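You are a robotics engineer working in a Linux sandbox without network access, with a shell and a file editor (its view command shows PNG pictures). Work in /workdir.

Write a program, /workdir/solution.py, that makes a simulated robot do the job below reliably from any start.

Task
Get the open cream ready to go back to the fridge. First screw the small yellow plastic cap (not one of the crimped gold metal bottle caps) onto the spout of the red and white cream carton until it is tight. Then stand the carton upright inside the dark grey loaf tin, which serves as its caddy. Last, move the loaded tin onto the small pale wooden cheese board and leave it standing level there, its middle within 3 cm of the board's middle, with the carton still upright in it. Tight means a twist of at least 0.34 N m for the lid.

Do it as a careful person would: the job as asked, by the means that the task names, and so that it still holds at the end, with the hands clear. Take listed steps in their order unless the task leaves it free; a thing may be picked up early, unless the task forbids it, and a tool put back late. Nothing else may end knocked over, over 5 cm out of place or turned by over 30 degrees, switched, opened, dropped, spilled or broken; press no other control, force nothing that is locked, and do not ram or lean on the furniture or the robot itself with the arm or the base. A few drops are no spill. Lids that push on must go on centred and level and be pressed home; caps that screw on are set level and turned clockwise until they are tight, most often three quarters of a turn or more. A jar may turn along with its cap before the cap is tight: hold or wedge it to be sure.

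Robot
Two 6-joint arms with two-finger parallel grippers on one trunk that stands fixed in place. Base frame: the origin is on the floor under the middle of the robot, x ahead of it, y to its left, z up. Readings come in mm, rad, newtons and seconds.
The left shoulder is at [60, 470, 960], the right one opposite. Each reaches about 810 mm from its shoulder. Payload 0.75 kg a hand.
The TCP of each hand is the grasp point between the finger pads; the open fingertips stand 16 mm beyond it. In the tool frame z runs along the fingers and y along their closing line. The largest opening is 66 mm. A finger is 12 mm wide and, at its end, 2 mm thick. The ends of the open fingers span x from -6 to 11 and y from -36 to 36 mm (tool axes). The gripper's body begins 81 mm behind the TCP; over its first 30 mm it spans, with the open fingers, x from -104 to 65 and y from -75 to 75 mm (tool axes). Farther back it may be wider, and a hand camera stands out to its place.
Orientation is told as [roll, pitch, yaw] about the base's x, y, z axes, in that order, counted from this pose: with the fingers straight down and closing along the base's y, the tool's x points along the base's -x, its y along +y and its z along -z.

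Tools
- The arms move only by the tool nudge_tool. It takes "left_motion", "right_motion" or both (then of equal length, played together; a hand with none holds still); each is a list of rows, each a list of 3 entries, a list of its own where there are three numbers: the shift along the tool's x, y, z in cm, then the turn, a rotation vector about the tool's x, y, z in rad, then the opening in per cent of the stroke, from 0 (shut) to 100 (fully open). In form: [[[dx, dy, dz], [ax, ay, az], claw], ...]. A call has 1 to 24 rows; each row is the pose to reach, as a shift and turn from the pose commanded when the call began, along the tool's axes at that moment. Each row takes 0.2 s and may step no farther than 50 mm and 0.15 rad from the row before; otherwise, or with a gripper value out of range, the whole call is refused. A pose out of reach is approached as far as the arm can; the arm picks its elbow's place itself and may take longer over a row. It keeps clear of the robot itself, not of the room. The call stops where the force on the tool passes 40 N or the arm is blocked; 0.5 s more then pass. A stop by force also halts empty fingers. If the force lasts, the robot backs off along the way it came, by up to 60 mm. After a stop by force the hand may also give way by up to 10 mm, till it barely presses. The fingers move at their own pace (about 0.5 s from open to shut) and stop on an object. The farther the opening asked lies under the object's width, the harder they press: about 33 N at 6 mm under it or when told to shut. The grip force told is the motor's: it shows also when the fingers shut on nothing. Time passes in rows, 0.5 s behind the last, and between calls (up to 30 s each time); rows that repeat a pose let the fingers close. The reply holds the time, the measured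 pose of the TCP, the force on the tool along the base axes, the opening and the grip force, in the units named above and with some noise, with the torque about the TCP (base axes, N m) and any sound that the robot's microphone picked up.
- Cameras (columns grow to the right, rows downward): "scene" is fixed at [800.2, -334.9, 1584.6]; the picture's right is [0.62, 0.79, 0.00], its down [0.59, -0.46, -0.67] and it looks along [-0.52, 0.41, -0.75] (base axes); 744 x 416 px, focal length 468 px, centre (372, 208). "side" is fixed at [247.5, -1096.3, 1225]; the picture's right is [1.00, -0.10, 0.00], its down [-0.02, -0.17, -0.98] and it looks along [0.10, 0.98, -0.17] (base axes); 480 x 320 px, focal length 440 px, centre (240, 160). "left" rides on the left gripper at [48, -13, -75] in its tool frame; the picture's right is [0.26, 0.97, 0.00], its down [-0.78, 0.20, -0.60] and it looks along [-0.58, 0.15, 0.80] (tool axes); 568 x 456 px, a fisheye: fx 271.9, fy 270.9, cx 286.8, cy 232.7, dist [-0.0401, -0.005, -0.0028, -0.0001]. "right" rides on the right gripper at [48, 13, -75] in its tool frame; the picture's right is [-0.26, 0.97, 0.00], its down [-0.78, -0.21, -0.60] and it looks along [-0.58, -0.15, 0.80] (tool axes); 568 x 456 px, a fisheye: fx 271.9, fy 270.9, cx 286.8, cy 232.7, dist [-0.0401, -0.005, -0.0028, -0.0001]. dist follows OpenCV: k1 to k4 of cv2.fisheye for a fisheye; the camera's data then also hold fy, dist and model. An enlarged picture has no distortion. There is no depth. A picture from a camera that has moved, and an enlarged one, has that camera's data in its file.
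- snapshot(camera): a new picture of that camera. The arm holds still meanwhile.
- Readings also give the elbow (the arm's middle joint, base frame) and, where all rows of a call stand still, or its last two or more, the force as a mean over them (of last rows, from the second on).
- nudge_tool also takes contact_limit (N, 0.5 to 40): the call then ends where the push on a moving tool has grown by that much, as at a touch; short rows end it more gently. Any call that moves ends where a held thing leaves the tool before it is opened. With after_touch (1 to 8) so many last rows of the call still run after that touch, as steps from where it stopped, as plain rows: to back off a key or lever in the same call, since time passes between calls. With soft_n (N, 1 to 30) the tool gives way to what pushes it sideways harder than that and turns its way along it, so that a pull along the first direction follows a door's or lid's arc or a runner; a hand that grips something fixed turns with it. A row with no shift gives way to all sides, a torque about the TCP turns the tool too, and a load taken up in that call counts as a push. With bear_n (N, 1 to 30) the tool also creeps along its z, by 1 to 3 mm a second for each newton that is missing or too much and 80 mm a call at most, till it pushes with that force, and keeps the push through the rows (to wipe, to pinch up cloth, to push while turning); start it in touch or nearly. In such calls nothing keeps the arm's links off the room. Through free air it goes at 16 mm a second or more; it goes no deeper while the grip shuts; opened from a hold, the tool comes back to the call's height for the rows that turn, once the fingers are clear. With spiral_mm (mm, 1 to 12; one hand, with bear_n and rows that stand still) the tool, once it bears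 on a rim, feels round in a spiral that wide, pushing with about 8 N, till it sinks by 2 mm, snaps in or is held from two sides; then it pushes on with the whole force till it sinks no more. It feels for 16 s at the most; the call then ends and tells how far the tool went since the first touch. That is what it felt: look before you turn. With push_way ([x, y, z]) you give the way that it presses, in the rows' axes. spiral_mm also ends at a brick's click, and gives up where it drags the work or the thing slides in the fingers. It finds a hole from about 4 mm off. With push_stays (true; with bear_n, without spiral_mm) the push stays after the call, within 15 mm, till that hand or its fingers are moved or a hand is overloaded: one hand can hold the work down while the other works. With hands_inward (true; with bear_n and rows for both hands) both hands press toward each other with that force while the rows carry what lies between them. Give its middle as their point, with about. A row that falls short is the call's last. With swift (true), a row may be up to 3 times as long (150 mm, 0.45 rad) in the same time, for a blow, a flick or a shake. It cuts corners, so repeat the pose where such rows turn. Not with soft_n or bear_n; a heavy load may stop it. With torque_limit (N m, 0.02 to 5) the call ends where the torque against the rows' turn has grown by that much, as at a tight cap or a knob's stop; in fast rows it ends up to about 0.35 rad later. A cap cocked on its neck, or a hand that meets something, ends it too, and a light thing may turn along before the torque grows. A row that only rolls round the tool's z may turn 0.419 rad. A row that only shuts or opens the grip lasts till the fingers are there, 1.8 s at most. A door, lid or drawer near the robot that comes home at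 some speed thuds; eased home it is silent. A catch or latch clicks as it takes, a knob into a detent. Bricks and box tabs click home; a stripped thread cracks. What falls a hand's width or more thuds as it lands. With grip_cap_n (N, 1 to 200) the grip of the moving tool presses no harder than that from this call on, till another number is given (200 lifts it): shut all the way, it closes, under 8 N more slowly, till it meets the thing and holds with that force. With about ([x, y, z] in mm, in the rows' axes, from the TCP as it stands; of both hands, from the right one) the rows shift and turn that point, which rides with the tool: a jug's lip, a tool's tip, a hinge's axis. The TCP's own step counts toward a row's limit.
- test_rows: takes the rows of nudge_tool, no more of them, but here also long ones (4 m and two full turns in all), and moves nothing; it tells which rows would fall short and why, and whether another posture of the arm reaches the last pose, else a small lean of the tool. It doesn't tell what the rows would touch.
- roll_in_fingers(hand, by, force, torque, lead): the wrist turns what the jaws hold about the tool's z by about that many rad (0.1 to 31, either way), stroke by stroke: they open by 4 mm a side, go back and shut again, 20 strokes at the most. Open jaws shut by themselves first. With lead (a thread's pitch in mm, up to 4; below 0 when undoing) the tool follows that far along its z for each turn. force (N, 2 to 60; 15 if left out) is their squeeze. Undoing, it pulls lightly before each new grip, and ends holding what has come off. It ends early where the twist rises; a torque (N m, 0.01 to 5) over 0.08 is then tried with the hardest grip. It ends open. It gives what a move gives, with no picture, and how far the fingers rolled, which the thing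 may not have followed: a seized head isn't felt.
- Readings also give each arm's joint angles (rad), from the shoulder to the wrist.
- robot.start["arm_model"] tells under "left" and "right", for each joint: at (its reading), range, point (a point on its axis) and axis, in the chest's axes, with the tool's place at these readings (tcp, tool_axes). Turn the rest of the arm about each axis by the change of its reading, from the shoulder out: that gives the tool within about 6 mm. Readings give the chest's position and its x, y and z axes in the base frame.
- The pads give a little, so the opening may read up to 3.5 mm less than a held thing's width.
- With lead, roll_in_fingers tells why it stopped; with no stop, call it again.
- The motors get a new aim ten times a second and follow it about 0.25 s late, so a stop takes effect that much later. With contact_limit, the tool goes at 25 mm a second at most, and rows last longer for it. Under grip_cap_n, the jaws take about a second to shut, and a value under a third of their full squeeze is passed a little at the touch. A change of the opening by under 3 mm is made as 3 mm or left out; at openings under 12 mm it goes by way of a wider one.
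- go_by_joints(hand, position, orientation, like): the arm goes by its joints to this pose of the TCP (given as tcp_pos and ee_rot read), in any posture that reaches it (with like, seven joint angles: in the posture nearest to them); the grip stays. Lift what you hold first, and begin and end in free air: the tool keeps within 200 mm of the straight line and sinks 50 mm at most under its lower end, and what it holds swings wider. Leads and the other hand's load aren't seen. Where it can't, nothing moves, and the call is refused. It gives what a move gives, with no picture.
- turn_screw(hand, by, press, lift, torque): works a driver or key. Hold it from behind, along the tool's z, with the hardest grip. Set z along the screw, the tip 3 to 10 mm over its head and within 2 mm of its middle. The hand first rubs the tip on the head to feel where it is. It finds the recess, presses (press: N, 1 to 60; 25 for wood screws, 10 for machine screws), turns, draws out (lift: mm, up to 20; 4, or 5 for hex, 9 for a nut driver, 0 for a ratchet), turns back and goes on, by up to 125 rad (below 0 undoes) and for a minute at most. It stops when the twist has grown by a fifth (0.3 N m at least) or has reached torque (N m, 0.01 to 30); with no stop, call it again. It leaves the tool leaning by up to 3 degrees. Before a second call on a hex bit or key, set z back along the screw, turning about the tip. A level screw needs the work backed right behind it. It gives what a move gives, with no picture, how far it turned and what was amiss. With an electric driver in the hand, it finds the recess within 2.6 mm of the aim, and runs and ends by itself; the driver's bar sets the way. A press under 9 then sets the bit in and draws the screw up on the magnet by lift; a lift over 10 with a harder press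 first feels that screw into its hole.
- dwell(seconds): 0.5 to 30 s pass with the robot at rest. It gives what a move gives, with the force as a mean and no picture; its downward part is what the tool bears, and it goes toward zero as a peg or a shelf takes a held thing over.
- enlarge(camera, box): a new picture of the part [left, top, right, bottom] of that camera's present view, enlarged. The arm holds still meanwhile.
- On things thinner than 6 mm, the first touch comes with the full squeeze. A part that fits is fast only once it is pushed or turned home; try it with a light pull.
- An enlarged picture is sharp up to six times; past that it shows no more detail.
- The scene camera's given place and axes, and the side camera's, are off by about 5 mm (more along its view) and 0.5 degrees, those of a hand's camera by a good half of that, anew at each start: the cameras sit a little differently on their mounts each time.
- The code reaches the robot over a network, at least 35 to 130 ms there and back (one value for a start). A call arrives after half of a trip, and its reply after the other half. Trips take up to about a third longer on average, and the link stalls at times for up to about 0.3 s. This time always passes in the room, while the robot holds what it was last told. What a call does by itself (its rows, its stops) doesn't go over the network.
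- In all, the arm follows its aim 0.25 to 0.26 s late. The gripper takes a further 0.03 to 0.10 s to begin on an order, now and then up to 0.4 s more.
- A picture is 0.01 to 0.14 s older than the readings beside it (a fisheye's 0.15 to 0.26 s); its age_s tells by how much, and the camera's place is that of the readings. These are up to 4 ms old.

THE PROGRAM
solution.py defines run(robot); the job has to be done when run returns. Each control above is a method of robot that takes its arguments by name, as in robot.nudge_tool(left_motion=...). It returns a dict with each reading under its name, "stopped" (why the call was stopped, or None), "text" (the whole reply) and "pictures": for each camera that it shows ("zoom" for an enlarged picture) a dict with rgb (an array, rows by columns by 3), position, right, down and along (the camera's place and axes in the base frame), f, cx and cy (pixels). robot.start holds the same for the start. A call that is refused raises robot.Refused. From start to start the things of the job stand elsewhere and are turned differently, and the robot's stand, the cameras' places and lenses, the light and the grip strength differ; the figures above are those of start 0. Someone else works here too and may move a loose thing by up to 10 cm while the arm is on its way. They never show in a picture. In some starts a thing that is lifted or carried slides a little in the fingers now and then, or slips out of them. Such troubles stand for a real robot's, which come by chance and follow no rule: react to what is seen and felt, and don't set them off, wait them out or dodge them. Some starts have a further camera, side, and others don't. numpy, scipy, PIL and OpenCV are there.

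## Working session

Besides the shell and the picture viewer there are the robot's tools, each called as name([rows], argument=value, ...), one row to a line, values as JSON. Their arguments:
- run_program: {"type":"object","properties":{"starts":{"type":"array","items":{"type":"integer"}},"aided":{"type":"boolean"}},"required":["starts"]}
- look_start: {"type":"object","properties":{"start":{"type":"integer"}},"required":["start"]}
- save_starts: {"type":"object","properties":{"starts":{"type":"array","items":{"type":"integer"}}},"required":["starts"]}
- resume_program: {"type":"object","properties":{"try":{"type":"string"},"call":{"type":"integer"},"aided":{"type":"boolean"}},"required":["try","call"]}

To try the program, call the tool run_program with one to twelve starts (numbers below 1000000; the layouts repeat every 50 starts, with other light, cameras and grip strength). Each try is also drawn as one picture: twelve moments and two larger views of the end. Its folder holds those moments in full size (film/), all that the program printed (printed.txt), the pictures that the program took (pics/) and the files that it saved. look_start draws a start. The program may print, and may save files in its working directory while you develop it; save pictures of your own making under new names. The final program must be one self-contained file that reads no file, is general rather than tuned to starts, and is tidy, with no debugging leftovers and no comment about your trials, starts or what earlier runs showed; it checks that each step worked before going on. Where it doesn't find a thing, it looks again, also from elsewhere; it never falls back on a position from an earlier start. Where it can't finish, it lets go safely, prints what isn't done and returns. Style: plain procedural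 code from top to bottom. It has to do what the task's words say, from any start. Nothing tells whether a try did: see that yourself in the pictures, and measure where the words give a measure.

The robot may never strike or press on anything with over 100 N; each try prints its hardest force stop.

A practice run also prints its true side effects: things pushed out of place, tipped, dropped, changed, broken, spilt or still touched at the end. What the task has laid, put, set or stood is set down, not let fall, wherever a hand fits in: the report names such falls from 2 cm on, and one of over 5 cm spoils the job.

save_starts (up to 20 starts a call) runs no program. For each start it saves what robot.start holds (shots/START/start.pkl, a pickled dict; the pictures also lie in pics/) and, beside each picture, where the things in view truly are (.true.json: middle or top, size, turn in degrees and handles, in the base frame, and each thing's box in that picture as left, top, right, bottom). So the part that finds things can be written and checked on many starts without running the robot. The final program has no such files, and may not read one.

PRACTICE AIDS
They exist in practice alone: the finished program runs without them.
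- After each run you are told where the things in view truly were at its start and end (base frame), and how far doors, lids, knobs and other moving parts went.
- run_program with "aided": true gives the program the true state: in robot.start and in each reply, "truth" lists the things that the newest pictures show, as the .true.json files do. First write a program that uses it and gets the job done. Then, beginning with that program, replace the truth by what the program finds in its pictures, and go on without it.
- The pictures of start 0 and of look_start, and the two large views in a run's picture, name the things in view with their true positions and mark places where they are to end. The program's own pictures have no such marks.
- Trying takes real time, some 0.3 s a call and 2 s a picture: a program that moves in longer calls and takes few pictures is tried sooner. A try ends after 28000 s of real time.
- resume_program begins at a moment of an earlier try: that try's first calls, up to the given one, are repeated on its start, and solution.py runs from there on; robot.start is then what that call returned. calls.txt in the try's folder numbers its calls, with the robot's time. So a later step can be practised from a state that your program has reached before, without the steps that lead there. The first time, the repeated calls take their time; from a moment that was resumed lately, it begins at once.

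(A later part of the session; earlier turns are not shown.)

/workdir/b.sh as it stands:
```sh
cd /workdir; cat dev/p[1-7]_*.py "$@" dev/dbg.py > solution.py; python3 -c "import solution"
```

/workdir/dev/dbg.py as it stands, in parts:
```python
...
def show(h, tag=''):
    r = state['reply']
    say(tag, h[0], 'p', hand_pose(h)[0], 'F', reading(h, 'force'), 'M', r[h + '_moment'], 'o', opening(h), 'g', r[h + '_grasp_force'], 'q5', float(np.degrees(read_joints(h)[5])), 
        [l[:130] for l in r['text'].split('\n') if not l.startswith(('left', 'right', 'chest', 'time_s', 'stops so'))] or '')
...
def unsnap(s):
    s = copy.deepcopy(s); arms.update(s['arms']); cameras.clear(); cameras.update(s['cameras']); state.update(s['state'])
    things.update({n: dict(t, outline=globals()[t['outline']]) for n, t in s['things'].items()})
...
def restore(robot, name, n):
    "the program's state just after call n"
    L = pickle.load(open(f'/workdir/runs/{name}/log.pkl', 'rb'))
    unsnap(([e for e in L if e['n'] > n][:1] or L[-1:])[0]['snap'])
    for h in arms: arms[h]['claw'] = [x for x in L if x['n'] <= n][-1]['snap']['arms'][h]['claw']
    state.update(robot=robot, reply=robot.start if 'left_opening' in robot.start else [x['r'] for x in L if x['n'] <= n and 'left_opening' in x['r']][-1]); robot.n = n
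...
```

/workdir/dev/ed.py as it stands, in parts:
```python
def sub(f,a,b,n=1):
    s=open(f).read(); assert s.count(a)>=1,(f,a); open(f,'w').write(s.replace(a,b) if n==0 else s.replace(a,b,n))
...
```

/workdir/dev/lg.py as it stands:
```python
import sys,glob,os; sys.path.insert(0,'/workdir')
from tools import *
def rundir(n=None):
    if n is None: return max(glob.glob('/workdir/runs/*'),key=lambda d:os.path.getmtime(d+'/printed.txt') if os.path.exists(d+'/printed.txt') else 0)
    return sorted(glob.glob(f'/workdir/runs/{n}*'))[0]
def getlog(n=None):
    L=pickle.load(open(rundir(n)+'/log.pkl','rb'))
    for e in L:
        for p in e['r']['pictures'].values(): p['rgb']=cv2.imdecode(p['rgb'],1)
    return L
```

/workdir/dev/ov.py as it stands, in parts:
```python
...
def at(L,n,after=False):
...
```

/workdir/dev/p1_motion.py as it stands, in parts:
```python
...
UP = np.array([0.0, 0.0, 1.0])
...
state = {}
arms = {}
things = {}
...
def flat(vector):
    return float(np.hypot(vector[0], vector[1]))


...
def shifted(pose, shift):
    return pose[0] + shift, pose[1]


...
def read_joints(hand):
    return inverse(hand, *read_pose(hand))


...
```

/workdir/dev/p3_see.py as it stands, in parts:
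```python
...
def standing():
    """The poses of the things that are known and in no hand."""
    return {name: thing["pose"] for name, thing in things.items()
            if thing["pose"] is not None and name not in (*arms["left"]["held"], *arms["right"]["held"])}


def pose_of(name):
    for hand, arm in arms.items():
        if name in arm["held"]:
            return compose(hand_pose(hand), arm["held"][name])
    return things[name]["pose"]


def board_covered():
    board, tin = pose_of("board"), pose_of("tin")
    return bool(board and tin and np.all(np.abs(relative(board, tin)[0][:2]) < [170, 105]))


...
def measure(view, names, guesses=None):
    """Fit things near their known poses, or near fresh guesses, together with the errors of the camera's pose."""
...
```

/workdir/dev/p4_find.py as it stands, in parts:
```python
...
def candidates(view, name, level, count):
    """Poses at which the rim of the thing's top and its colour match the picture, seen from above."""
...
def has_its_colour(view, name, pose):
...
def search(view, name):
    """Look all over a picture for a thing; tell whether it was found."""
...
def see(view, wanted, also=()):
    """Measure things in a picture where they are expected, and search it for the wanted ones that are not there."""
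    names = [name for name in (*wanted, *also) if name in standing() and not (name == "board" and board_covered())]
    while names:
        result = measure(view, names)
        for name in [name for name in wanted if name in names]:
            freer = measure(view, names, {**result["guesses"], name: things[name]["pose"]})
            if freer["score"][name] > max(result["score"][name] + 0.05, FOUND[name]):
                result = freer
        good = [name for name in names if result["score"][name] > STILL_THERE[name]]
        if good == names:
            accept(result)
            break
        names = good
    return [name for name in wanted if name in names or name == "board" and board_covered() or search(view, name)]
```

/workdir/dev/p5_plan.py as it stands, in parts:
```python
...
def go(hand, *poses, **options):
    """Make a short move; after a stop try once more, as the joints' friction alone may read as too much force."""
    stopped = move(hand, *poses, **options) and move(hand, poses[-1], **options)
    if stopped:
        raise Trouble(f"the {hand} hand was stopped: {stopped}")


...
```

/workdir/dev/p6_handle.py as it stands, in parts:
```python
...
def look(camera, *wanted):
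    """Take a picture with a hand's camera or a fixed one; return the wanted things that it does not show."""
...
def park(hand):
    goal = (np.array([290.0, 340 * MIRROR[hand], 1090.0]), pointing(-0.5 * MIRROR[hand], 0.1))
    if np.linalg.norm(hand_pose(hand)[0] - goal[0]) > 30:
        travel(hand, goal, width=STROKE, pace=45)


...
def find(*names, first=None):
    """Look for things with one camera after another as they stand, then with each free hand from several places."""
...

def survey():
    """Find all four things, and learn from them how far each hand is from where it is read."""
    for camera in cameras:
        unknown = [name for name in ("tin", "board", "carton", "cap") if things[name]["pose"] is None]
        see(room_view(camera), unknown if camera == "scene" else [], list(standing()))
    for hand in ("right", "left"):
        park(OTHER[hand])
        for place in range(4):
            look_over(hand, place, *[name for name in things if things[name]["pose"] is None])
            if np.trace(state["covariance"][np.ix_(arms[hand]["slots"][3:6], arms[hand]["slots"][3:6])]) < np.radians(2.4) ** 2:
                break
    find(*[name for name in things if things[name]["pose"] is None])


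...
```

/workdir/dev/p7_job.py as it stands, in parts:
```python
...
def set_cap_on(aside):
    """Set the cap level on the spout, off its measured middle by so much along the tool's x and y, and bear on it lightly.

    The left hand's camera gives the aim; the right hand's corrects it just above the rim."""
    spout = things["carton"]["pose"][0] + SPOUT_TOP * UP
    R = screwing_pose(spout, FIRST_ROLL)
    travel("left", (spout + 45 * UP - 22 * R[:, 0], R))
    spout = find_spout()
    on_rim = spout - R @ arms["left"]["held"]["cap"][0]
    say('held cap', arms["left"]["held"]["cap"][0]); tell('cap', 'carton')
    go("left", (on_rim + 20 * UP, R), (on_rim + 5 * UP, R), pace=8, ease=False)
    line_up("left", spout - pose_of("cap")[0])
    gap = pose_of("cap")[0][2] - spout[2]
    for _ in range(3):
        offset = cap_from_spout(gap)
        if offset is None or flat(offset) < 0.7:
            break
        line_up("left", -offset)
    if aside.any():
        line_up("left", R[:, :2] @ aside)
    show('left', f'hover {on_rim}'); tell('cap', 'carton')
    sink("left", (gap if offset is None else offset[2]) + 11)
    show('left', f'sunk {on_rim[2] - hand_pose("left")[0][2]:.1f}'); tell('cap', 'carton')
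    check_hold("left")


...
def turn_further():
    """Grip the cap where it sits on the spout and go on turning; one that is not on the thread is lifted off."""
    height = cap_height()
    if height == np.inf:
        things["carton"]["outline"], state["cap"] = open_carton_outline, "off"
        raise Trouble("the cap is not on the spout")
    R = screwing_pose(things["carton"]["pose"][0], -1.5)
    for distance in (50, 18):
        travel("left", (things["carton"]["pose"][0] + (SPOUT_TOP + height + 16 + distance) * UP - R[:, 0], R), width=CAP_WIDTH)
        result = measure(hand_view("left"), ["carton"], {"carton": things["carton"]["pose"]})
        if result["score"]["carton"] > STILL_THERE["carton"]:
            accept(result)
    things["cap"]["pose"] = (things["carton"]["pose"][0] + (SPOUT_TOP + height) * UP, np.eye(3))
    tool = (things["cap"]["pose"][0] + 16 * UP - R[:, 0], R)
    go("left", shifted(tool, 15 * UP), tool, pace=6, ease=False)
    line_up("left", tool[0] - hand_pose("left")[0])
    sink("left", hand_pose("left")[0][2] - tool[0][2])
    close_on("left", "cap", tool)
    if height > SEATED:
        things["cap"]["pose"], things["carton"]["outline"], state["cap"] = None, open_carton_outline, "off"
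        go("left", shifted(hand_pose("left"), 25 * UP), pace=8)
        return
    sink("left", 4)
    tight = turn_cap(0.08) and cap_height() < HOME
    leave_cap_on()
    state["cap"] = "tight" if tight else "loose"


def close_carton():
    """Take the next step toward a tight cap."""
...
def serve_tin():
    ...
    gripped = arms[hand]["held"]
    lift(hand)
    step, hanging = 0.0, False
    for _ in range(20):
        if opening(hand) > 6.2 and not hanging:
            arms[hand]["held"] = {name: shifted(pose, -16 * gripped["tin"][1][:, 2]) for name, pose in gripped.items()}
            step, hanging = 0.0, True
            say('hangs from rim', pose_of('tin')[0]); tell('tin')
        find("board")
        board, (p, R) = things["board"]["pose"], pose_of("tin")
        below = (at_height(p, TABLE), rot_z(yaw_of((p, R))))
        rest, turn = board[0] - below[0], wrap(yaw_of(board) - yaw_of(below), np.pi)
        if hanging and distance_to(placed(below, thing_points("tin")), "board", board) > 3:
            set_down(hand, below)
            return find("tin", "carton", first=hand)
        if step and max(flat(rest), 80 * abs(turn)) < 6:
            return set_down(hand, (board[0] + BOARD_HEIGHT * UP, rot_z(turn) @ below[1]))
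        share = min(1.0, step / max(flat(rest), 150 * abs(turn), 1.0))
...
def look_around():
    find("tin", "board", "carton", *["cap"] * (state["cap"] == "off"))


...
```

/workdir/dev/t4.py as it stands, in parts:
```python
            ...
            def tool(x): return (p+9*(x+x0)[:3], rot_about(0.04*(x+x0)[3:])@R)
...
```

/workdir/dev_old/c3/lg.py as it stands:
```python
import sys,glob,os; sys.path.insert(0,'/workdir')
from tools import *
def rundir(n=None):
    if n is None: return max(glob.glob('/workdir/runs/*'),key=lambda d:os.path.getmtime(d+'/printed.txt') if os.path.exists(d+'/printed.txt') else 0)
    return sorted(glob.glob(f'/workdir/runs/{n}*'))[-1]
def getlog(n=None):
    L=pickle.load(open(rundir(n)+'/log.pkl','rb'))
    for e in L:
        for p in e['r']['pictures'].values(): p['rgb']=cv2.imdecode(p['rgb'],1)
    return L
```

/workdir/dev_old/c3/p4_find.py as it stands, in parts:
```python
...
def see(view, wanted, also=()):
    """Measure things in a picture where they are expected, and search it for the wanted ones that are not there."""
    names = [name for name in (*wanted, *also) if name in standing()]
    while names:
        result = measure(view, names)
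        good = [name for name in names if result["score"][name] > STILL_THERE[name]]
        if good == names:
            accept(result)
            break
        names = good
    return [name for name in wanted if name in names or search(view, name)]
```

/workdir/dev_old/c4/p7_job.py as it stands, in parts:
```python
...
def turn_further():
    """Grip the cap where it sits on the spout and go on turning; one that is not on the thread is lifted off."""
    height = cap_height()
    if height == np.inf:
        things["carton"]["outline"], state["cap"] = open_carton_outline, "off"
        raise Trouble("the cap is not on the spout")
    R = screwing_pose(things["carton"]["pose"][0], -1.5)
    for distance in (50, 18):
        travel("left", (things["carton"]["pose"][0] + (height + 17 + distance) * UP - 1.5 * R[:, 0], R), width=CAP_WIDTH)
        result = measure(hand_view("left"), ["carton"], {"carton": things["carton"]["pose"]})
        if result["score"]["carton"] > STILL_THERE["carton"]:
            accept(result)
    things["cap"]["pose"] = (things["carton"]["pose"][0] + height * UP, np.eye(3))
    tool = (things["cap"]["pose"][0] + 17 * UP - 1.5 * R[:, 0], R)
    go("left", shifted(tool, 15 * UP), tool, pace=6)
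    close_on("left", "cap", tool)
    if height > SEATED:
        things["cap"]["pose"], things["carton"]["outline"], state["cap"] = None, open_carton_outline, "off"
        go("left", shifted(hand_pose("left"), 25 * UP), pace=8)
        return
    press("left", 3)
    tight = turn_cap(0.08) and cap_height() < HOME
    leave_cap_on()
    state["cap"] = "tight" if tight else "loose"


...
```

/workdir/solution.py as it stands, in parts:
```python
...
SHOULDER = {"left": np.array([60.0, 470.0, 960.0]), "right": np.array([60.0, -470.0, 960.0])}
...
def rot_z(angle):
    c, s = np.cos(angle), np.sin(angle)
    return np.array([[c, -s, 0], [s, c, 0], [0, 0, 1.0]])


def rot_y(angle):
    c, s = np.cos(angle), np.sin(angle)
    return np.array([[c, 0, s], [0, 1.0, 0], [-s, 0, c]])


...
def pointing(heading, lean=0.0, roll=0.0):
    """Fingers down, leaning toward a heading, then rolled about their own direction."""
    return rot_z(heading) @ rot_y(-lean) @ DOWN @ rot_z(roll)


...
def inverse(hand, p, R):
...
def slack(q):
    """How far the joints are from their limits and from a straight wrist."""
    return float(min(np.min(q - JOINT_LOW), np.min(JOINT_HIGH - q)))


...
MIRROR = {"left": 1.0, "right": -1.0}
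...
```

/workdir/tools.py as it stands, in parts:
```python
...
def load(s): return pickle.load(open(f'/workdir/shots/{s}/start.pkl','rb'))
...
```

```bash
cd /workdir; cat > dev/t27.py <<'E'
import sys,glob; sys.path.insert(0,'/workdir'); sys.path.insert(0,'/workdir/dev')
from ov import *
for d in sorted(glob.glob('/workdir/runs/02[34]_*')):
    L=getlog(d.split('/')[-1]); out=[]
    for e in L:
        if e['name']=='snapshot' and e['kw']['camera']=='scene':
            S.unsnap(e['snap']); S.state['reply']=[x['r'] for x in L if x['n']<=e['n'] and 'left_opening' in x['r']][-1]
            if not S.board_covered(): continue
            v=at(L,e['n']); b=S.things['board']['pose']
            r=S.measure(v,['board']); s=r['score']['board']; ch=r['change'][S.things['board']['slots']]
            wrong=[]
            for sh in ([50,0,0],[-50,0,0],[0,50,0],[0,-50,0]):
                S.things['board']['pose']=(b[0]+sh,b[1]); wrong.append(S.measure(v,['board'])['score']['board'])
            S.things['board']['pose']=b
            c=S.candidates(v,'board',S.TABLE,3)
            sc=[(round(m,2),int(S.flat(p[0]-b[0])),round(S.measure(v,['board'],{'board':p})['score']['board'],2)) for m,p in c if m>0.25 and S.has_its_colour(v,'board',p)]
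            print(d[-9:],e['n'],f"off {S.flat(S.pose_of('tin')[0]-b[0]):.0f} q {s:.2f} d {S.flat(ch):.1f} wrong",np.round(wrong,2),sc)
E
python3 dev/t27.py
```

```text
23_start0 125 off 91 q 0.69 d 0.1 wrong [0.23 0.17 0.04 0.06] [(0.57, 6, 0.69), (0.36, 54, 0.25), (0.35, 122, 0.15)]
23_start0 128 off 56 q 0.71 d 0.1 wrong [0.33 0.13 0.05 0.05] [(0.48, 6, 0.7), (0.34, 130, 0.11), (0.34, 122, 0.14)]
23_start0 131 off 20 q 0.58 d 0.1 wrong [0.21 0.   0.09 0.06] [(0.46, 122, 0.11), (0.4, 130, 0.12), (0.37, 6, 0.4)]
23_start0 141 off 1 q 0.55 d 0.1 wrong [0.2  0.01 0.24 0.06] [(0.53, 122, 0.14), (0.52, 130, 0.14)]
23_start1 128 off 84 q 0.00 d 0.0 wrong [0.02 0.   0.   0.  ] [(0.32, 176, 0.18), (0.31, 166, 0.17)]
23_start1 131 off 50 q 0.00 d 0.0 wrong [0.02 0.   0.   0.  ] [(0.31, 168, 0.15)]
23_start1 134 off 14 q 0.00 d 0.0 wrong [0.02 0.   0.   0.  ] []
23_start1 144 off 0 q 0.00 d 0.0 wrong [0.02 0.   0.   0.  ] []
3_start10 151 off 97 q 0.65 d 0.1 wrong [0.1  0.31 0.06 0.01] [(0.33, 221, 0.2), (0.32, 165, 0.13)]
3_start10 154 off 63 q 0.49 d 0.1 wrong [0.05 0.24 0.07 0.  ] [(0.33, 215, 0.2)]
3_start10 157 off 29 q 0.53 d 0.6 wrong [0.21 0.27 0.14 0.26] []
3_start10 167 off 1 q 0.36 d 0.4 wrong [0.1  0.21 0.2  0.18] []
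3_start11 85 off 97 q 0.73 d 0.0 wrong [0.22 0.06 0.05 0.06] [(0.51, 2, 0.73), (0.36, 54, 0.21)]
3_start11 88 off 62 q 0.73 d 0.0 wrong [0.2  0.08 0.07 0.15] [(0.41, 3, 0.73), (0.39, 119, 0.11)]
3_start11 91 off 26 q 0.54 d 0.0 wrong [0.19 0.   0.14 0.07] [(0.35, 162, 0.17), (0.33, 121, 0.11)]
3_start11 101 off 3 q 0.14 d 0.2 wrong [0.16 0.03 0.23 0.06] [(0.4, 156, 0.12)]
23_start4 146 off 89 q 0.69 d 0.1 wrong [0.2  0.05 0.04 0.03] [(0.54, 4, 0.69), (0.39, 49, 0.21), (0.35, 160, 0.17)]
23_start4 149 off 54 q 0.67 d 0.1 wrong [0.17 0.07 0.06 0.04] [(0.44, 4, 0.68), (0.36, 118, 0.13), (0.35, 158, 0.17)]
23_start4 152 off 18 q 0.58 d 0.0 wrong [0.16 0.   0.18 0.04] [(0.35, 160, 0.15), (0.32, 118, 0.11)]
23_start4 162 off 2 q 0.22 d 0.4 wrong [0.1  0.01 0.2  0.03] [(0.42, 141, 0.11)]
23_start5 101 off 120 q 0.53 d 0.1 wrong [0.09 0.07 0.06 0.05] [(0.62, 3, 0.52), (0.44, 158, 0.19), (0.42, 11, 0.52)]
23_start5 104 off 85 q 0.56 d 0.1 wrong [0.1  0.08 0.05 0.11] [(0.55, 5, 0.55), (0.42, 174, 0.15), (0.4, 158, 0.18)]
23_start5 107 off 49 q 0.54 d 0.1 wrong [0.09 0.18 0.05 0.13] [(0.45, 158, 0.18), (0.41, 173, 0.13)]
23_start5 110 off 16 q 0.40 d 0.1 wrong [0.08 0.05 0.05 0.  ] [(0.46, 155, 0.17), (0.42, 172, 0.13), (0.37, 218, 0.12)]
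23_start5 120 off 2 q 0.47 d 0.2 wrong [0.07 0.1  0.14 0.21] [(0.5, 158, 0.16), (0.42, 173, 0.17)]
23_start6 115 off 105 q 0.53 d 0.1 wrong [0.18 0.02 0.03 0.06] [(0.46, 4, 0.53)]
23_start6 118 off 71 q 0.53 d 0.1 wrong [0.2  0.   0.08 0.06] [(0.37, 4, 0.53)]
23_start6 121 off 34 q 0.26 d 0.0 wrong [0.08 0.   0.24 0.19] []
23_start6 131 off 3 q 0.23 d 0.3 wrong [0.06 0.1  0.3  0.07] [(0.5, 152, 0.2)]
23_start7 216 off 102 q 0.77 d 0.1 wrong [0.25 0.09 0.04 0.06] [(0.56, 1, 0.77), (0.46, 15, 0.35)]
23_start7 219 off 66 q 0.72 d 0.1 wrong [0.18 0.12 0.05 0.05] [(0.46, 2, 0.73), (0.43, 12, 0.36)]
23_start7 222 off 31 q 0.66 d 0.1 wrong [0.22 0.11 0.12 0.11] [(0.41, 15, 0.39), (0.37, 231, 0.28), (0.36, 61, 0.28)]
23_start7 232 off 1 q 0.15 d 0.0 wrong [0.14 0.03 0.25 0.  ] [(0.42, 155, 0.16), (0.41, 138, 0.16)]
23_start8 108 off 89 q 0.71 d 0.0 wrong [0.22 0.07 0.04 0.03] [(0.54, 6, 0.7), (0.38, 172, 0.11)]
23_start8 111 off 53 q 0.61 d 0.1 wrong [0.17 0.2  0.07 0.04] [(0.47, 6, 0.64), (0.37, 172, 0.14)]
23_start8 114 off 18 q 0.37 d 0.8 wrong [0.17 0.1  0.39 0.04] [(0.38, 172, 0.15), (0.34, 127, 0.12)]
23_start8 124 off 1 q 0.27 d 0.0 wrong [0.11 0.04 0.23 0.05] [(0.48, 131, 0.15), (0.41, 139, 0.18)]
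4_start10 119 off 96 q 0.66 d 0.1 wrong [0.11 0.32 0.09 0.01] [(0.32, 196, 0.11), (0.32, 170, 0.19)]
4_start10 122 off 61 q 0.47 d 0.1 wrong [0.09 0.23 0.08 0.  ] [(0.27, 221, 0.16)]
4_start10 125 off 24 q 0.51 d 0.6 wrong [0.21 0.34 0.09 0.28] []
4_start10 128 off 1 q 0.47 d 0.5 wrong [0.17 0.23 0.2  0.3 ] []
4_start10 136 off 1 q 0.39 d 0.4 wrong [0.11 0.22 0.15 0.15] [(0.35, 154, 0.13), (0.34, 168, 0.11)]
```

```bash
cd /workdir; python3 dev/ov.py 023_start1/ 125,128,134,144 2>&1 | tail -3; grep -n "tin grasp" runs/023_start*/trace.txt | cut -c1-150; ls -la v/a.jpg
```

```text
    L=pickle.load(open(rundir(n)+'/log.pkl','rb'))
                  ~~~~^^^^^^^^^^^^^^^^^^^^^^^^^^^
NotADirectoryError: [Errno 20] Not a directory: '/workdir/runs/023_start1/calls.txt/log.pkl'
runs/023_start0/trace.txt:87:[136 #81] tin grasp right [ 0.3 54.2 49.6] [ 57.   20.7  97.2  -0.2  33.1 140.4]
runs/023_start0/trace.txt:120:[182 #105] tin grasp right [10.3 54.2 49.6] [ 57.3  21.8  95.3   0.2  34.2 139.8]
runs/023_start0/trace.txt:124:[192 #110] tin grasp right [ 0.3 54.2 49.6] [ 55.8  20.7  97.2   1.4  33.2 137.4]
runs/023_start1/trace.txt:98:[164 #96] tin grasp right [ 2.4 54.6 50.8] [ 49.4  -3.3 128.5  -3.8  33.7 134.9]
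runs/023_start10/trace.txt:128:[222 #131] tin grasp right [ 0.3 54.2 49.6] [ 51.1   5.6 119.6   8.6  28.1 127.8]
runs/023_start11/trace.txt:61:[101 #62] tin grasp right [ 2.4 54.6 50.8] [ 49.   -1.9 126.2  -2.7  34.3 138.1]
runs/023_start13/trace.txt:79:[135 #81] tin grasp right [ 2.4 54.6 50.8] [ 52.4  -3.5 128.8  -4.5  30.7 142. ]
runs/023_start4/trace.txt:123:[191 #116] tin grasp right [ 2.4 54.6 50.8] [ 56.4   7.6 114.3  -9.9  35.5 146.4]
runs/023_start4/trace.txt:127:[208 #123] tin grasp right [ 2.4 54.6 50.8] [ 56.5   7.7 114.3  -9.9  35.6 146.2]
runs/023_start4/trace.txt:131:[215 #128] tin grasp right [ 2.4 54.6 50.8] [ 56.3   7.8 114.2  -9.9  35.7 145.9]
runs/023_start5/trace.txt:78:[127 #78] tin grasp right [-7.6 54.6 50.8] [ 31.7  -5.4 130.3  10.7  32.6 110.4]
runs/023_start6/trace.txt:99:[165 #95] tin grasp right [-11.5  53.8  48. ] [ 37.3   9.7 117.2  45.3  27.2  85.2]
runs/023_start7/trace.txt:78:[121 #75] tin grasp right [ 0.3 54.2 49.6] [ 47.5   1.2 125.6  14.3  25.8 122.4]
runs/023_start7/trace.txt:81:[138 #81] tin grasp right [ 2.4 54.6 50.8] [ 51.9   3.1 120.4  -3.6  34.8 142.9]
runs/023_start7/trace.txt:84:[143 #85] tin grasp right [ 2.4 54.6 50.8] [ 51.9   3.1 120.5  -3.8  34.8 143. ]
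runs/023_start7/trace.txt:88:[149 #90] tin grasp right [ 0.3 54.2 49.6] [ 48.    1.4 125.5  14.1  25.9 123.7]
runs/023_start7/trace.txt:91:[157 #94] tin grasp right [ 2.4 54.6 50.8] [ 51.8   3.2 120.1  -3.3  35.2 142.7]
runs/023_start7/trace.txt:95:[162 #99] tin grasp right [ 0.3 54.2 49.6] [ 47.9   1.4 125.3  14.2  26.  123.8]
runs/023_start7/trace.txt:98:[169 #103] tin grasp right [ 2.4 54.6 50.8] [ 51.9   3.2 120.1  -3.3  35.3 142.8]
runs/023_start7/trace.txt:102:[174 #108] tin grasp right [ 0.3 54.2 49.6] [ 48.1   1.5 125.2  13.9  26.1 124.2]
runs/023_start7/trace.txt:105:[181 #112] tin grasp right [ 2.4 54.6 50.8] [ 51.9   3.2 120.   -3.4  35.4 142.9]
runs/023_start7/trace.txt:109:[187 #117] tin grasp right [ 0.3 54.2 49.6] [ 48.1   1.5 125.2  13.7  26.2 124.4]
runs/023_start7/trace.txt:112:[194 #121] tin grasp right [ 2.4 54.6 50.8] [ 52.    3.2 120.   -3.5  35.4 143.1]
runs/023_start7/trace.txt:116:[199 #126] tin grasp right [ 0.3 54.2 49.6] [ 48.2   1.6 125.2  13.7  26.1 124.5]
runs/023_start7/trace.txt:119:[206 #130] tin grasp right [ 2.4 54.6 50.8] [ 51.9   3.2 120.1  -3.4  35.4 142.9]
runs/023_start7/trace.txt:123:[212 #135] tin grasp right [ 0.3 54.2 49.6] [ 48.1   1.5 125.2  13.7  26.1 124.4]
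runs/023_start7/trace.txt:126:[220 #139] tin grasp right [ 2.4 54.6 50.8] [ 51.9   3.3 120.   -3.5  35.4 143. ]
runs/023_start7/trace.txt:130:[226 #144] tin grasp right [ 0.3 54.2 49.6] [ 48.1   1.6 125.1  13.6  26.1 124.5]
runs/023_start7/trace.txt:133:[233 #148] tin grasp right [ 2.4 54.6 50.8] [ 52.    3.2 119.9  -3.5  35.5 143. ]
runs/023_start7/trace.txt:137:[238 #153] tin grasp right [ 0.3 54.2 49.6] [ 48.1   1.6 125.1  13.7  26.2 124.4]
runs/023_start7/trace.txt:140:[246 #157] tin grasp right [ 2.4 54.6 50.8] [ 52.    3.3 119.8  -3.6  35.4 143.2]
runs/023_start7/trace.txt:144:[253 #162] tin grasp right [ 0.3 54.2 49.6] [ 48.2   1.6 125.1  13.6  26.2 124.6]
runs/023_start7/trace.txt:147:[260 #166] tin grasp right [ 2.4 54.6 50.8] [ 52.    3.3 119.9  -3.7  35.4 143.3]
runs/023_start7/trace.txt:151:[266 #171] tin grasp right [ 0.3 54.2 49.6] [ 48.1   1.6 125.1  13.6  26.1 124.6]
runs/023_start7/trace.txt:154:[274 #175] tin grasp right [ 2.4 54.6 50.8] [ 52.    3.4 119.9  -3.6  35.4 143. ]
runs/023_start7/trace.txt:158:[279 #180] tin grasp right [ 0.3 54.2 49.6] [ 48.1   1.6 125.1  13.8  26.1 124.3]
runs/023_start7/trace.txt:161:[287 #184] tin grasp right [ 2.4 54.6 50.8] [ 51.9   3.3 119.9  -3.5  35.4 143. ]
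runs/023_start7/trace.txt:165:[292 #189] tin grasp right [ 0.3 54.2 49.6] [ 48.1   1.7 125.   13.8  26.1 124.3]
runs/023_start7/trace.txt:168:[300 #193] tin grasp right [ 2.4 54.6 50.8] [ 51.9   3.3 119.9  -3.5  35.4 143. ]
runs/023_start7/trace.txt:172:[305 #198] tin grasp right [ 0.3 54.2 49.6] [ 48.1   1.7 125.   13.7  26.2 124.4]
runs/023_start8/trace.txt:97:[152 #88] tin grasp right [ 0.3 54.2 49.6] [ 53.   12.2 110.6   4.7  26.8 130.9]
-rw-r--r-- 1 agent agent 485115 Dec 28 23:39 v/a.jpg
```

```bash
cd /workdir; python3 dev/ov.py 023_start1 125,128,134,144 2>&1 | tail -3; ls -la v/a.jpg
```

```text
    return S.hand_view(h,e['r']['pictures'][h]) if h in S.arms else S.room_view(h,e['r']['pictures'][h])
                         ~~~~~~~~~~~~~~~~~~^^^
KeyError: 'left'
-rw-r--r-- 1 agent agent 485115 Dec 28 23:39 v/a.jpg
```

```bash
cd /workdir; grep -n "seen scene" runs/023_start1/trace.txt | cut -c1-200 | tail -8; python3 dev/ov.py 023_start1 128,131,134,144 2>&1 | tail -3; ls -la v/a.jpg
```

```text
1:[0 #1]   seen scene tin [ 358.6 -207.4] 90 q0.60 e[ 8.6 -7.4]
2:[0 #1]   seen scene carton [503.1  41.3] 68 q0.46 e[ 11.1 -10.7]
-rw-r--r-- 1 agent agent 486494 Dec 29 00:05 v/a.jpg
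```

View /workdir/v/a.jpg

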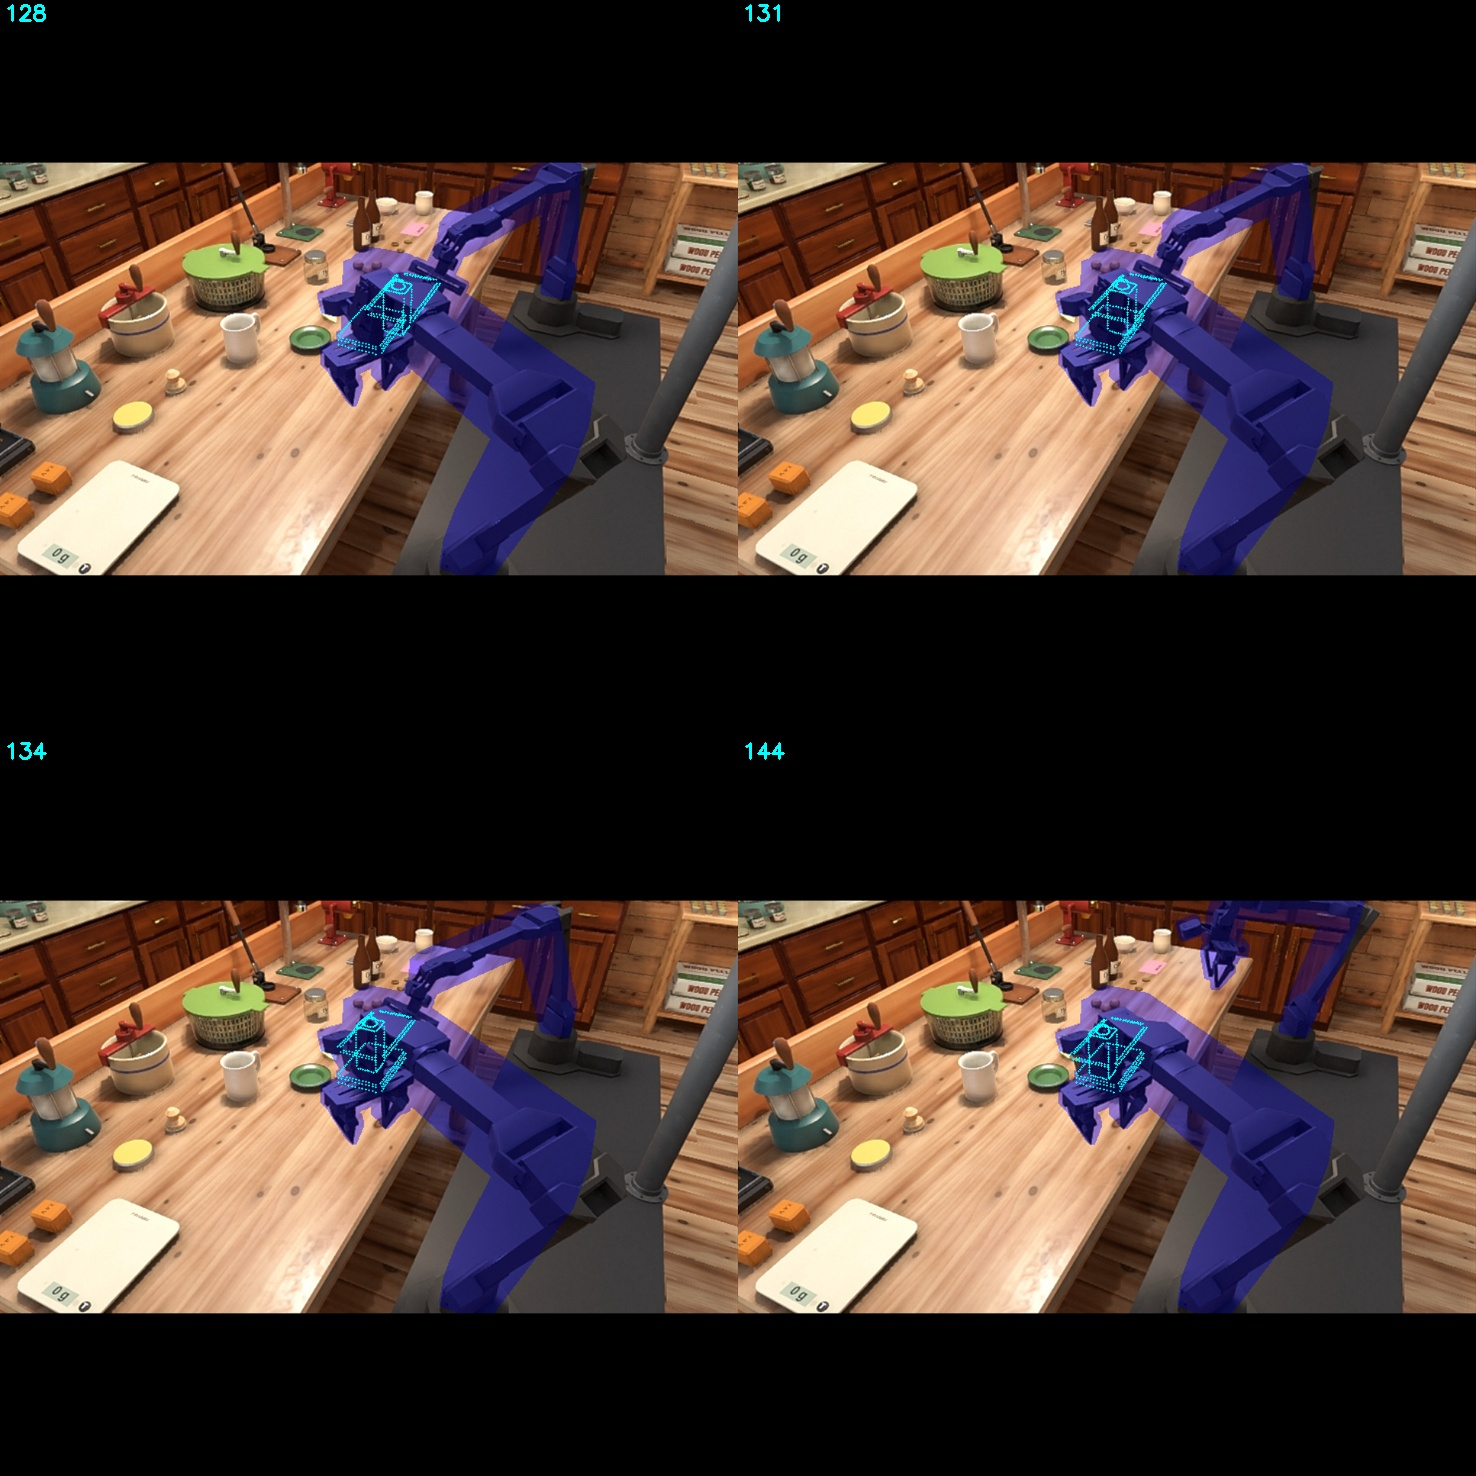

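```bash
cd /workdir; cat > dev/t28.py <<'E'
import pickle,numpy as np
np.set_printoptions(precision=2,suppress=True,linewidth=200)
for s in range(20):
    st=pickle.load(open(f'/workdir/shots/{s}/start.pkl','rb')); p=st['pictures']
    print(s,np.round(p['scene']['position']),np.array(p['scene']['along']),round(p['scene']['f']),p['scene']['rgb'].shape[:2],np.round(p['side']['position']) if 'side' in p else '')
E
python3 dev/t28.py; cat tools.py | head -40
```

```text
0 [ 800. -335. 1585.] [-0.52  0.41 -0.75] 468 (416, 744) [  248. -1096.  1225.]
1 [  25.  918. 1605.] [ 0.33 -0.72 -0.61] 504 (416, 744) [1102. 1180. 1442.]
2 [ 807.  431. 1469.] [-0.61 -0.54 -0.57] 572 (416, 744) [ 969. -466. 1252.]
3 [ 563.  864. 1711.] [-0.32 -0.63 -0.7 ] 558 (416, 744) [-211.  926. 1318.]
4 [ 670. -476. 1658.] [-0.34  0.51 -0.79] 481 (416, 744) [  352. -1887.  1744.]
5 [ 504.  584. 2017.] [-0.17 -0.52 -0.84] 572 (416, 744) [ 243. -860. 1337.]
6 [ 490. -442. 1660.] [-0.12  0.6  -0.79] 515 (416, 744) [1518.  -73. 1214.]
7 [ 545.  602. 1494.] [-0.31 -0.73 -0.62] 572 (416, 744) [ 219. 1954. 1538.]
8 [ 677. -596. 2078.] [-0.22  0.44 -0.87] 572 (416, 744) [ 818. -580. 1441.]
9 [ 872.  190. 1663.] [-0.62 -0.06 -0.78] 543 (416, 744) [ 268.  878. 1335.]
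10 [-237.  597. 1883.] [ 0.49 -0.52 -0.7 ] 572 (416, 744) [  226. -1070.  1346.]
11 [ 652. -418. 1660.] [-0.35  0.5  -0.79] 442 (416, 744) [ 1021. -1319.  1551.]
12 [ 603.  818. 1771.] [-0.24 -0.7  -0.68] 572 (416, 744) [  87.  682. 1299.]
13 [  18.  908. 1650.] [ 0.31 -0.69 -0.66] 466 (416, 744) [1782. 1010. 1530.]
14 [1166. -136. 1817.] [-0.71  0.11 -0.7 ] 572 (416, 744) [ 220. -769. 1258.]
15 [ 988. -658. 1698.] [-0.56  0.56 -0.61] 572 (416, 744) [ 158.  743. 1198.]
16 [ 535. -412. 1633.] [-0.26  0.58 -0.77] 469 (416, 744) [ 230. -985. 1416.]
17 [  18.  662. 1862.] [ 0.29 -0.45 -0.85] 400 (416, 744) [-236. -582. 1342.]
18 [ -43.  775. 1762.] [ 0.37 -0.54 -0.76] 436 (416, 744) [1148. 1231. 1371.]
19 [ 839.  603. 1801.] [-0.53 -0.39 -0.75] 572 (416, 744) [-256. 1285. 1438.]
import pickle, json, numpy as np, glob
def load(s): return pickle.load(open(f'/workdir/shots/{s}/start.pkl','rb'))
def truth(s):
    T={}
    for f in glob.glob(f'/workdir/shots/{s}/pics/*.true.json'):
        for t in json.load(open(f))['things']:
            if 'centre' in t: T[t['name']]=t
            else: T[t['name']+'_top']=t
    return T
import cv2
def sheet(ims,cols,name,labels=None,scale=1.0):
    h=max(i.shape[0] for i in ims); w=max(i.shape[1] for i in ims)
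    rows=(len(ims)+cols-1)//cols
    S=np.zeros((rows*h,cols*w,3),np.uint8)
    for k,i in enumerate(ims):
        if i.ndim==2: i=np.dstack([i]*3)
        r,c=divmod(k,cols); S[r*h:r*h+i.shape[0],c*w:c*w+i.shape[1]]=i
        if labels is not None: cv2.putText(S,str(labels[k]),(c*w+4,r*h+20),0,0.7,(0,255,255),2)
    if scale!=1: S=cv2.resize(S,None,fx=scale,fy=scale,interpolation=cv2.INTER_AREA if scale<1 else cv2.INTER_CUBIC)
    cv2.imwrite(f'/workdir/v/{name}.png' if '.' not in name else f'/workdir/v/{name}',S[...,::-1])
```

```bash
cd /workdir; cat > dev/t28.py <<'E'
import pickle,numpy as np,sys
sys.path.insert(0,'/workdir')
import solution as S
np.set_printoptions(precision=2,suppress=True,linewidth=200)
area=np.array([[x,y,900] for x in np.arange(350,621,30) for y in np.arange(-260,281,30)],float)
def hidden(hand,eye,tool):
    q=S.inverse(hand,*tool); sh=S.SHOULDER[hand]
    elbow=sh+S.rot_z(q[0])@S.rot_y(q[1])@[60,0,300]; wrist=tool[0]-200*tool[1][:,2]
    balls=[(a+(b-a)*t,50) for a,b in((sh,elbow),(elbow,wrist)) for t in np.linspace(0,1,6)]+[(tool[0]-100*tool[1][:,2],95),(tool[0]-20*tool[1][:,2],45)]
    d=area-eye; d/=np.linalg.norm(d,axis=1)[:,None]
    return np.any([np.linalg.norm(np.cross(d,c-eye),axis=1)<r for c,r in balls],axis=0).mean()
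C=[(290,340,1090,-.5,.1),(200,330,1090,-.5,.1),(160,280,1060,-.8,.1),(290,520,1090,-.5,.1),(250,600,1090,-.5,.1),(220,470,1060,-.5,.1)]
for h in('left','right'):
    for c in C:
        t=(np.array([c[0],c[1]*S.MIRROR[h],c[2]],float),S.pointing(c[3]*S.MIRROR[h],c[4]))
        print(h,c,np.round(S.slack(S.inverse(h,*t)),2),np.array([int(100*hidden(h,np.array(pickle.load(open(f'/workdir/shots/{s}/start.pkl','rb'))['pictures']['scene']['position']),t)) for s in range(20)]))
E
python3 dev/t28.py
```

```text
left (290, 340, 1090, -0.5, 0.1) 0.59 [ 0 70  0  0  0  0  0  0  0  0 31  0  0 73  0  0  0 28 55  0]
left (200, 330, 1090, -0.5, 0.1) 0.52 [ 0 31  0  0  0  0  0  0  0  0 25  0  0 29  0  0  0  8 28  0]
left (160, 280, 1060, -0.8, 0.1) 0.64 [ 0  8  0  0  0  0  0  0  0  0 15  0  0  7  0  0  0  0  7  0]
left (290, 520, 1090, -0.5, 0.1) 0.54 [ 0 78  0  0  0  0  0  0  0  0  0  0  0 60  0  0  0  0 15  0]
left (250, 600, 1090, -0.5, 0.1) 0.51 [ 0 47  0  0  0  0  0  0  0  0  0  0  0 28  0  0  0  0  0  0]
left (220, 470, 1060, -0.5, 0.1) 0.55 [ 0 42  0  0  0  0  0  0  0  0  0  0  0 30  0  0  0  0 10  0]
right (290, 340, 1090, -0.5, 0.1) 0.59 [0 0 0 0 0 0 0 0 0 0 0 0 0 0 0 0 0 0 0 0]
right (200, 330, 1090, -0.5, 0.1) 0.52 [0 0 0 0 0 0 0 0 0 0 0 0 0 0 0 0 0 0 0 0]
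right (160, 280, 1060, -0.8, 0.1) 0.64 [0 0 0 0 0 0 0 0 0 0 0 0 0 0 0 0 0 0 0 0]
right (290, 520, 1090, -0.5, 0.1) 0.54 [0 0 0 0 0 0 0 0 0 0 0 0 0 0 0 0 0 0 0 0]
right (250, 600, 1090, -0.5, 0.1) 0.51 [0 0 0 0 0 0 0 0 0 0 0 0 0 0 0 0 0 0 0 0]
right (220, 470, 1060, -0.5, 0.1) 0.55 [0 0 0 0 0 0 0 0 0 0 0 0 0 0 0 0 0 0 0 0]
```

```bash
cd /workdir; cat > dev/t29.py <<'E'
import sys; sys.path.insert(0,'/workdir'); sys.path.insert(0,'/workdir/dev')
from ov import *
L=getlog(sys.argv[1]); a,b=int(sys.argv[2]),int(sys.argv[3])
np.set_printoptions(precision=1,suppress=True,linewidth=200)
for e,f in zip(L,L[1:]):
    if a<=e['n']<=b and e['name']=='nudge_tool':
        S.state['reply']=e['r']; q=S.read_joints('left'); aim=f['snap']['arms']['left']['aim']
        print(e['n'],'q',1000*q,'aim-q',1000*(aim-q),'F',e['r']['left_force'])
E
python3 dev/t29.py 024 56 68
```

```text
56 q [ -898.8   305.   1251.9    46.4  1558.3 -2850.1] aim-q [  0.  -12.7   1.3  -0.8  -2.6   0.1] F [-2.5, 3.2, -4.3]
58 q [ -919.2   363.6  1235.     43.6  1509.1 -2871.7] aim-q [-3.7  8.   6.6 -4.5 -5.5 -3.4] F [1.7, -2.3, 6.6]
59 q [ -920.3   364.2  1236.5    45.9  1511.6 -2871.7] aim-q [-2.7  7.4  5.1  7.5  7.6 -3.4] F [-1.2, 0.8, 2.0]
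60 q [ -922.4   364.1  1236.     51.3  1516.9 -2872.9] aim-q [-0.5  7.5  5.6  6.5  3.8 -2.3] F [-2.2, 1.9, 2.2]
61 q [ -923.9   365.8  1233.9    55.6  1514.  -2872.7] aim-q [ 1.   5.8  7.7  6.3  3.5 -2.5] F [-3.5, -0.3, 1.5]
63 q [ -921.9   366.1  1236.3    58.4  1506.4 -2873.3] aim-q [-1.   5.5  5.2  5.   3.3 -1.9] F [1.6, -1.2, 3.3]
64 q [ -921.1   367.7  1238.     55.7  1508.1 -2873.2] aim-q [-1.9  3.9  3.5  1.7 -1.2 -2. ] F [-4.9, 7.5, -2.8]
65 q [ -921.1   367.6  1239.     55.2  1498.  -2873.8] aim-q [-1.9  4.   2.5 -3.   2.9 -1.4] F [3.3, -4.4, 4.2]
67 q [ -920.8   370.4  1242.2    52.7  1497.9 -2873.3] aim-q [-2.2 20.2 -0.6 -0.5  3.  -1.9] F [-7.8, 10.6, 2.3]
68 q [ -921.2   373.5  1238.7    56.5  1500.2 -2082.5] aim-q [-1.7 17.   2.9 -4.3  0.6  7.3] F [-7.8, 8.4, 2.2]
```

```bash
cd /workdir; mkdir -p dev_old/c5; cp dev/p[1-7]_*.py dev_old/c5/; cat dev/ed.py; cat > /tmp/e1.py <<'E'
import sys; sys.path.insert(0,'/workdir/dev')
from ed import *
sub('p7_job.py','go("left", (on_rim + 20 * UP, R), (on_rim + 5 * UP, R), pace=8, ease=False)','go("left", (on_rim + 20 * UP, R), (on_rim + 6 * UP, R), pace=8)')
sub('p7_job.py','go("left", shifted(tool, 15 * UP), tool, pace=6, ease=False)','go("left", shifted(tool, 15 * UP), tool, pace=6)')
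sub('p6_handle.py','goal = (np.array([290.0, 340 * MIRROR[hand], 1090.0]), pointing(-0.5 * MIRROR[hand], 0.1))','goal = (np.array([175.0, 290 * MIRROR[hand], 1070.0]), pointing(-0.75 * MIRROR[hand], 0.1))')
sub('p4_find.py','''    names = [name for name in (*wanted, *also) if name in standing() and not (name == "board" and board_covered())]
''','''    names = [name for name in (*wanted, *also) if name in standing() and not (name == "board" and name in also and board_covered())]
''')
sub('p4_find.py','if name in names or name == "board" and board_covered() or search(view, name)]','if name in names or search(view, name)]')
sub('p6_handle.py','''def survey():''','''def watch_board():
    """See whether the board is still where it was; under the tin it may no longer show."""
    if not board_covered():
        return find("board")
    for camera in ("scene", *(hand for hand in arms if arms[hand]["load"] is None)):
        if not look(camera, "board"):
            return


def survey():''')
sub('p7_job.py','''        find("board")
''','''        watch_board()
''')
sub('p7_job.py','''    find("tin", "board", "carton", *["cap"] * (state["cap"] == "off"))''','''    watch_board()
    find("tin", "carton", *["cap"] * (state["cap"] == "off"))''')
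E
python3 /tmp/e1.py; cat > dev/x10.py <<'E'


def run(robot):
    restore(robot, '023_start10', 46)
    while state['cap'] != 'tight':
        close_carton()
E
sh b.sh dev/x10.py
```

```text
def sub(f,a,b,n=1):
    s=open(f).read(); assert s.count(a)>=1,(f,a); open(f,'w').write(s.replace(a,b) if n==0 else s.replace(a,b,n))
def cut(f,a,b,new):
    "replace from the text a up to (not including) the text b"
    s=open(f).read(); i=s.index(a); j=s.index(b,i+1) if b else len(s); open(f,'w').write(s[:i]+new+s[j:])Traceback (most recent call last):
  File "/tmp/e1.py", line 3, in <module>
    sub('p7_job.py','go("left", (on_rim + 20 * UP, R), (on_rim + 5 * UP, R), pace=8, ease=False)','go("left", (on_rim + 20 * UP, R), (on_rim + 6 * UP, R), pace=8)')
    ~~~^^^^^^^^^^^^^^^^^^^^^^^^^^^^^^^^^^^^^^^^^^^^^^^^^^^^^^^^^^^^^^^^^^^^^^^^^^^^^^^^^^^^^^^^^^^^^^^^^^^^^^^^^^^^^^^^^^^^^^^^^^^^^^^^^^^^^^^^^^^^^^^^^^^^^^^^^^^^^
  File "/workdir/dev/ed.py", line 2, in sub
    s=open(f).read(); assert s.count(a)>=1,(f,a); open(f,'w').write(s.replace(a,b) if n==0 else s.replace(a,b,n))
      ~~~~^^^
FileNotFoundError: [Errno 2] No such file or directory: 'p7_job.py'
```

resume_program(try="023_start10", call=46, aided=true)

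```text
start 10: the program ran to its end; ended at 152 s after 39 calls; force stops 0; side effects: cream carton is still touched; picture: runs/025_start10/film.png
truly, at the start (base frame, mm): light cream carton middle [362.0, 175.0, 926.0], turned -85.0 degrees; loaf tin top [369.0, 3.0, 864.0], turned 90.0 degrees; loaf tin middle [369.0, 3.0, 895.0], turned 90.0 degrees; cheese board middle [525.0, -70.0, 872.0], turned 90.0 degrees; lid middle [420.0, 190.0, 865.0], turned 90.0 degrees; butter dish middle [650.0, 50.0, 872.0], turned 90.0 degrees
truly, at the end (base frame, mm): light cream carton middle [353.0, 108.0, 927.0], turned -54.0 degrees; loaf tin top [368.0, -127.0, 864.0], turned 91.0 degrees; loaf tin middle [368.0, -127.0, 895.0], turned 91.0 degrees; cheese board middle [525.0, -70.0, 872.0], turned 90.0 degrees; lid middle [354.0, 108.0, 991.0], turned 115.0 degrees; butter dish middle [650.0, 50.0, 872.0], turned 90.0 degrees; endive leaf middle [670.0, -88.0, 865.0], turned 148.0 degrees; cream jug middle [780.0, 148.0, 910.0], turned 90.0 degrees; endive leaf middle [700.0, -155.0, 865.0], turned 170.0 degrees
```

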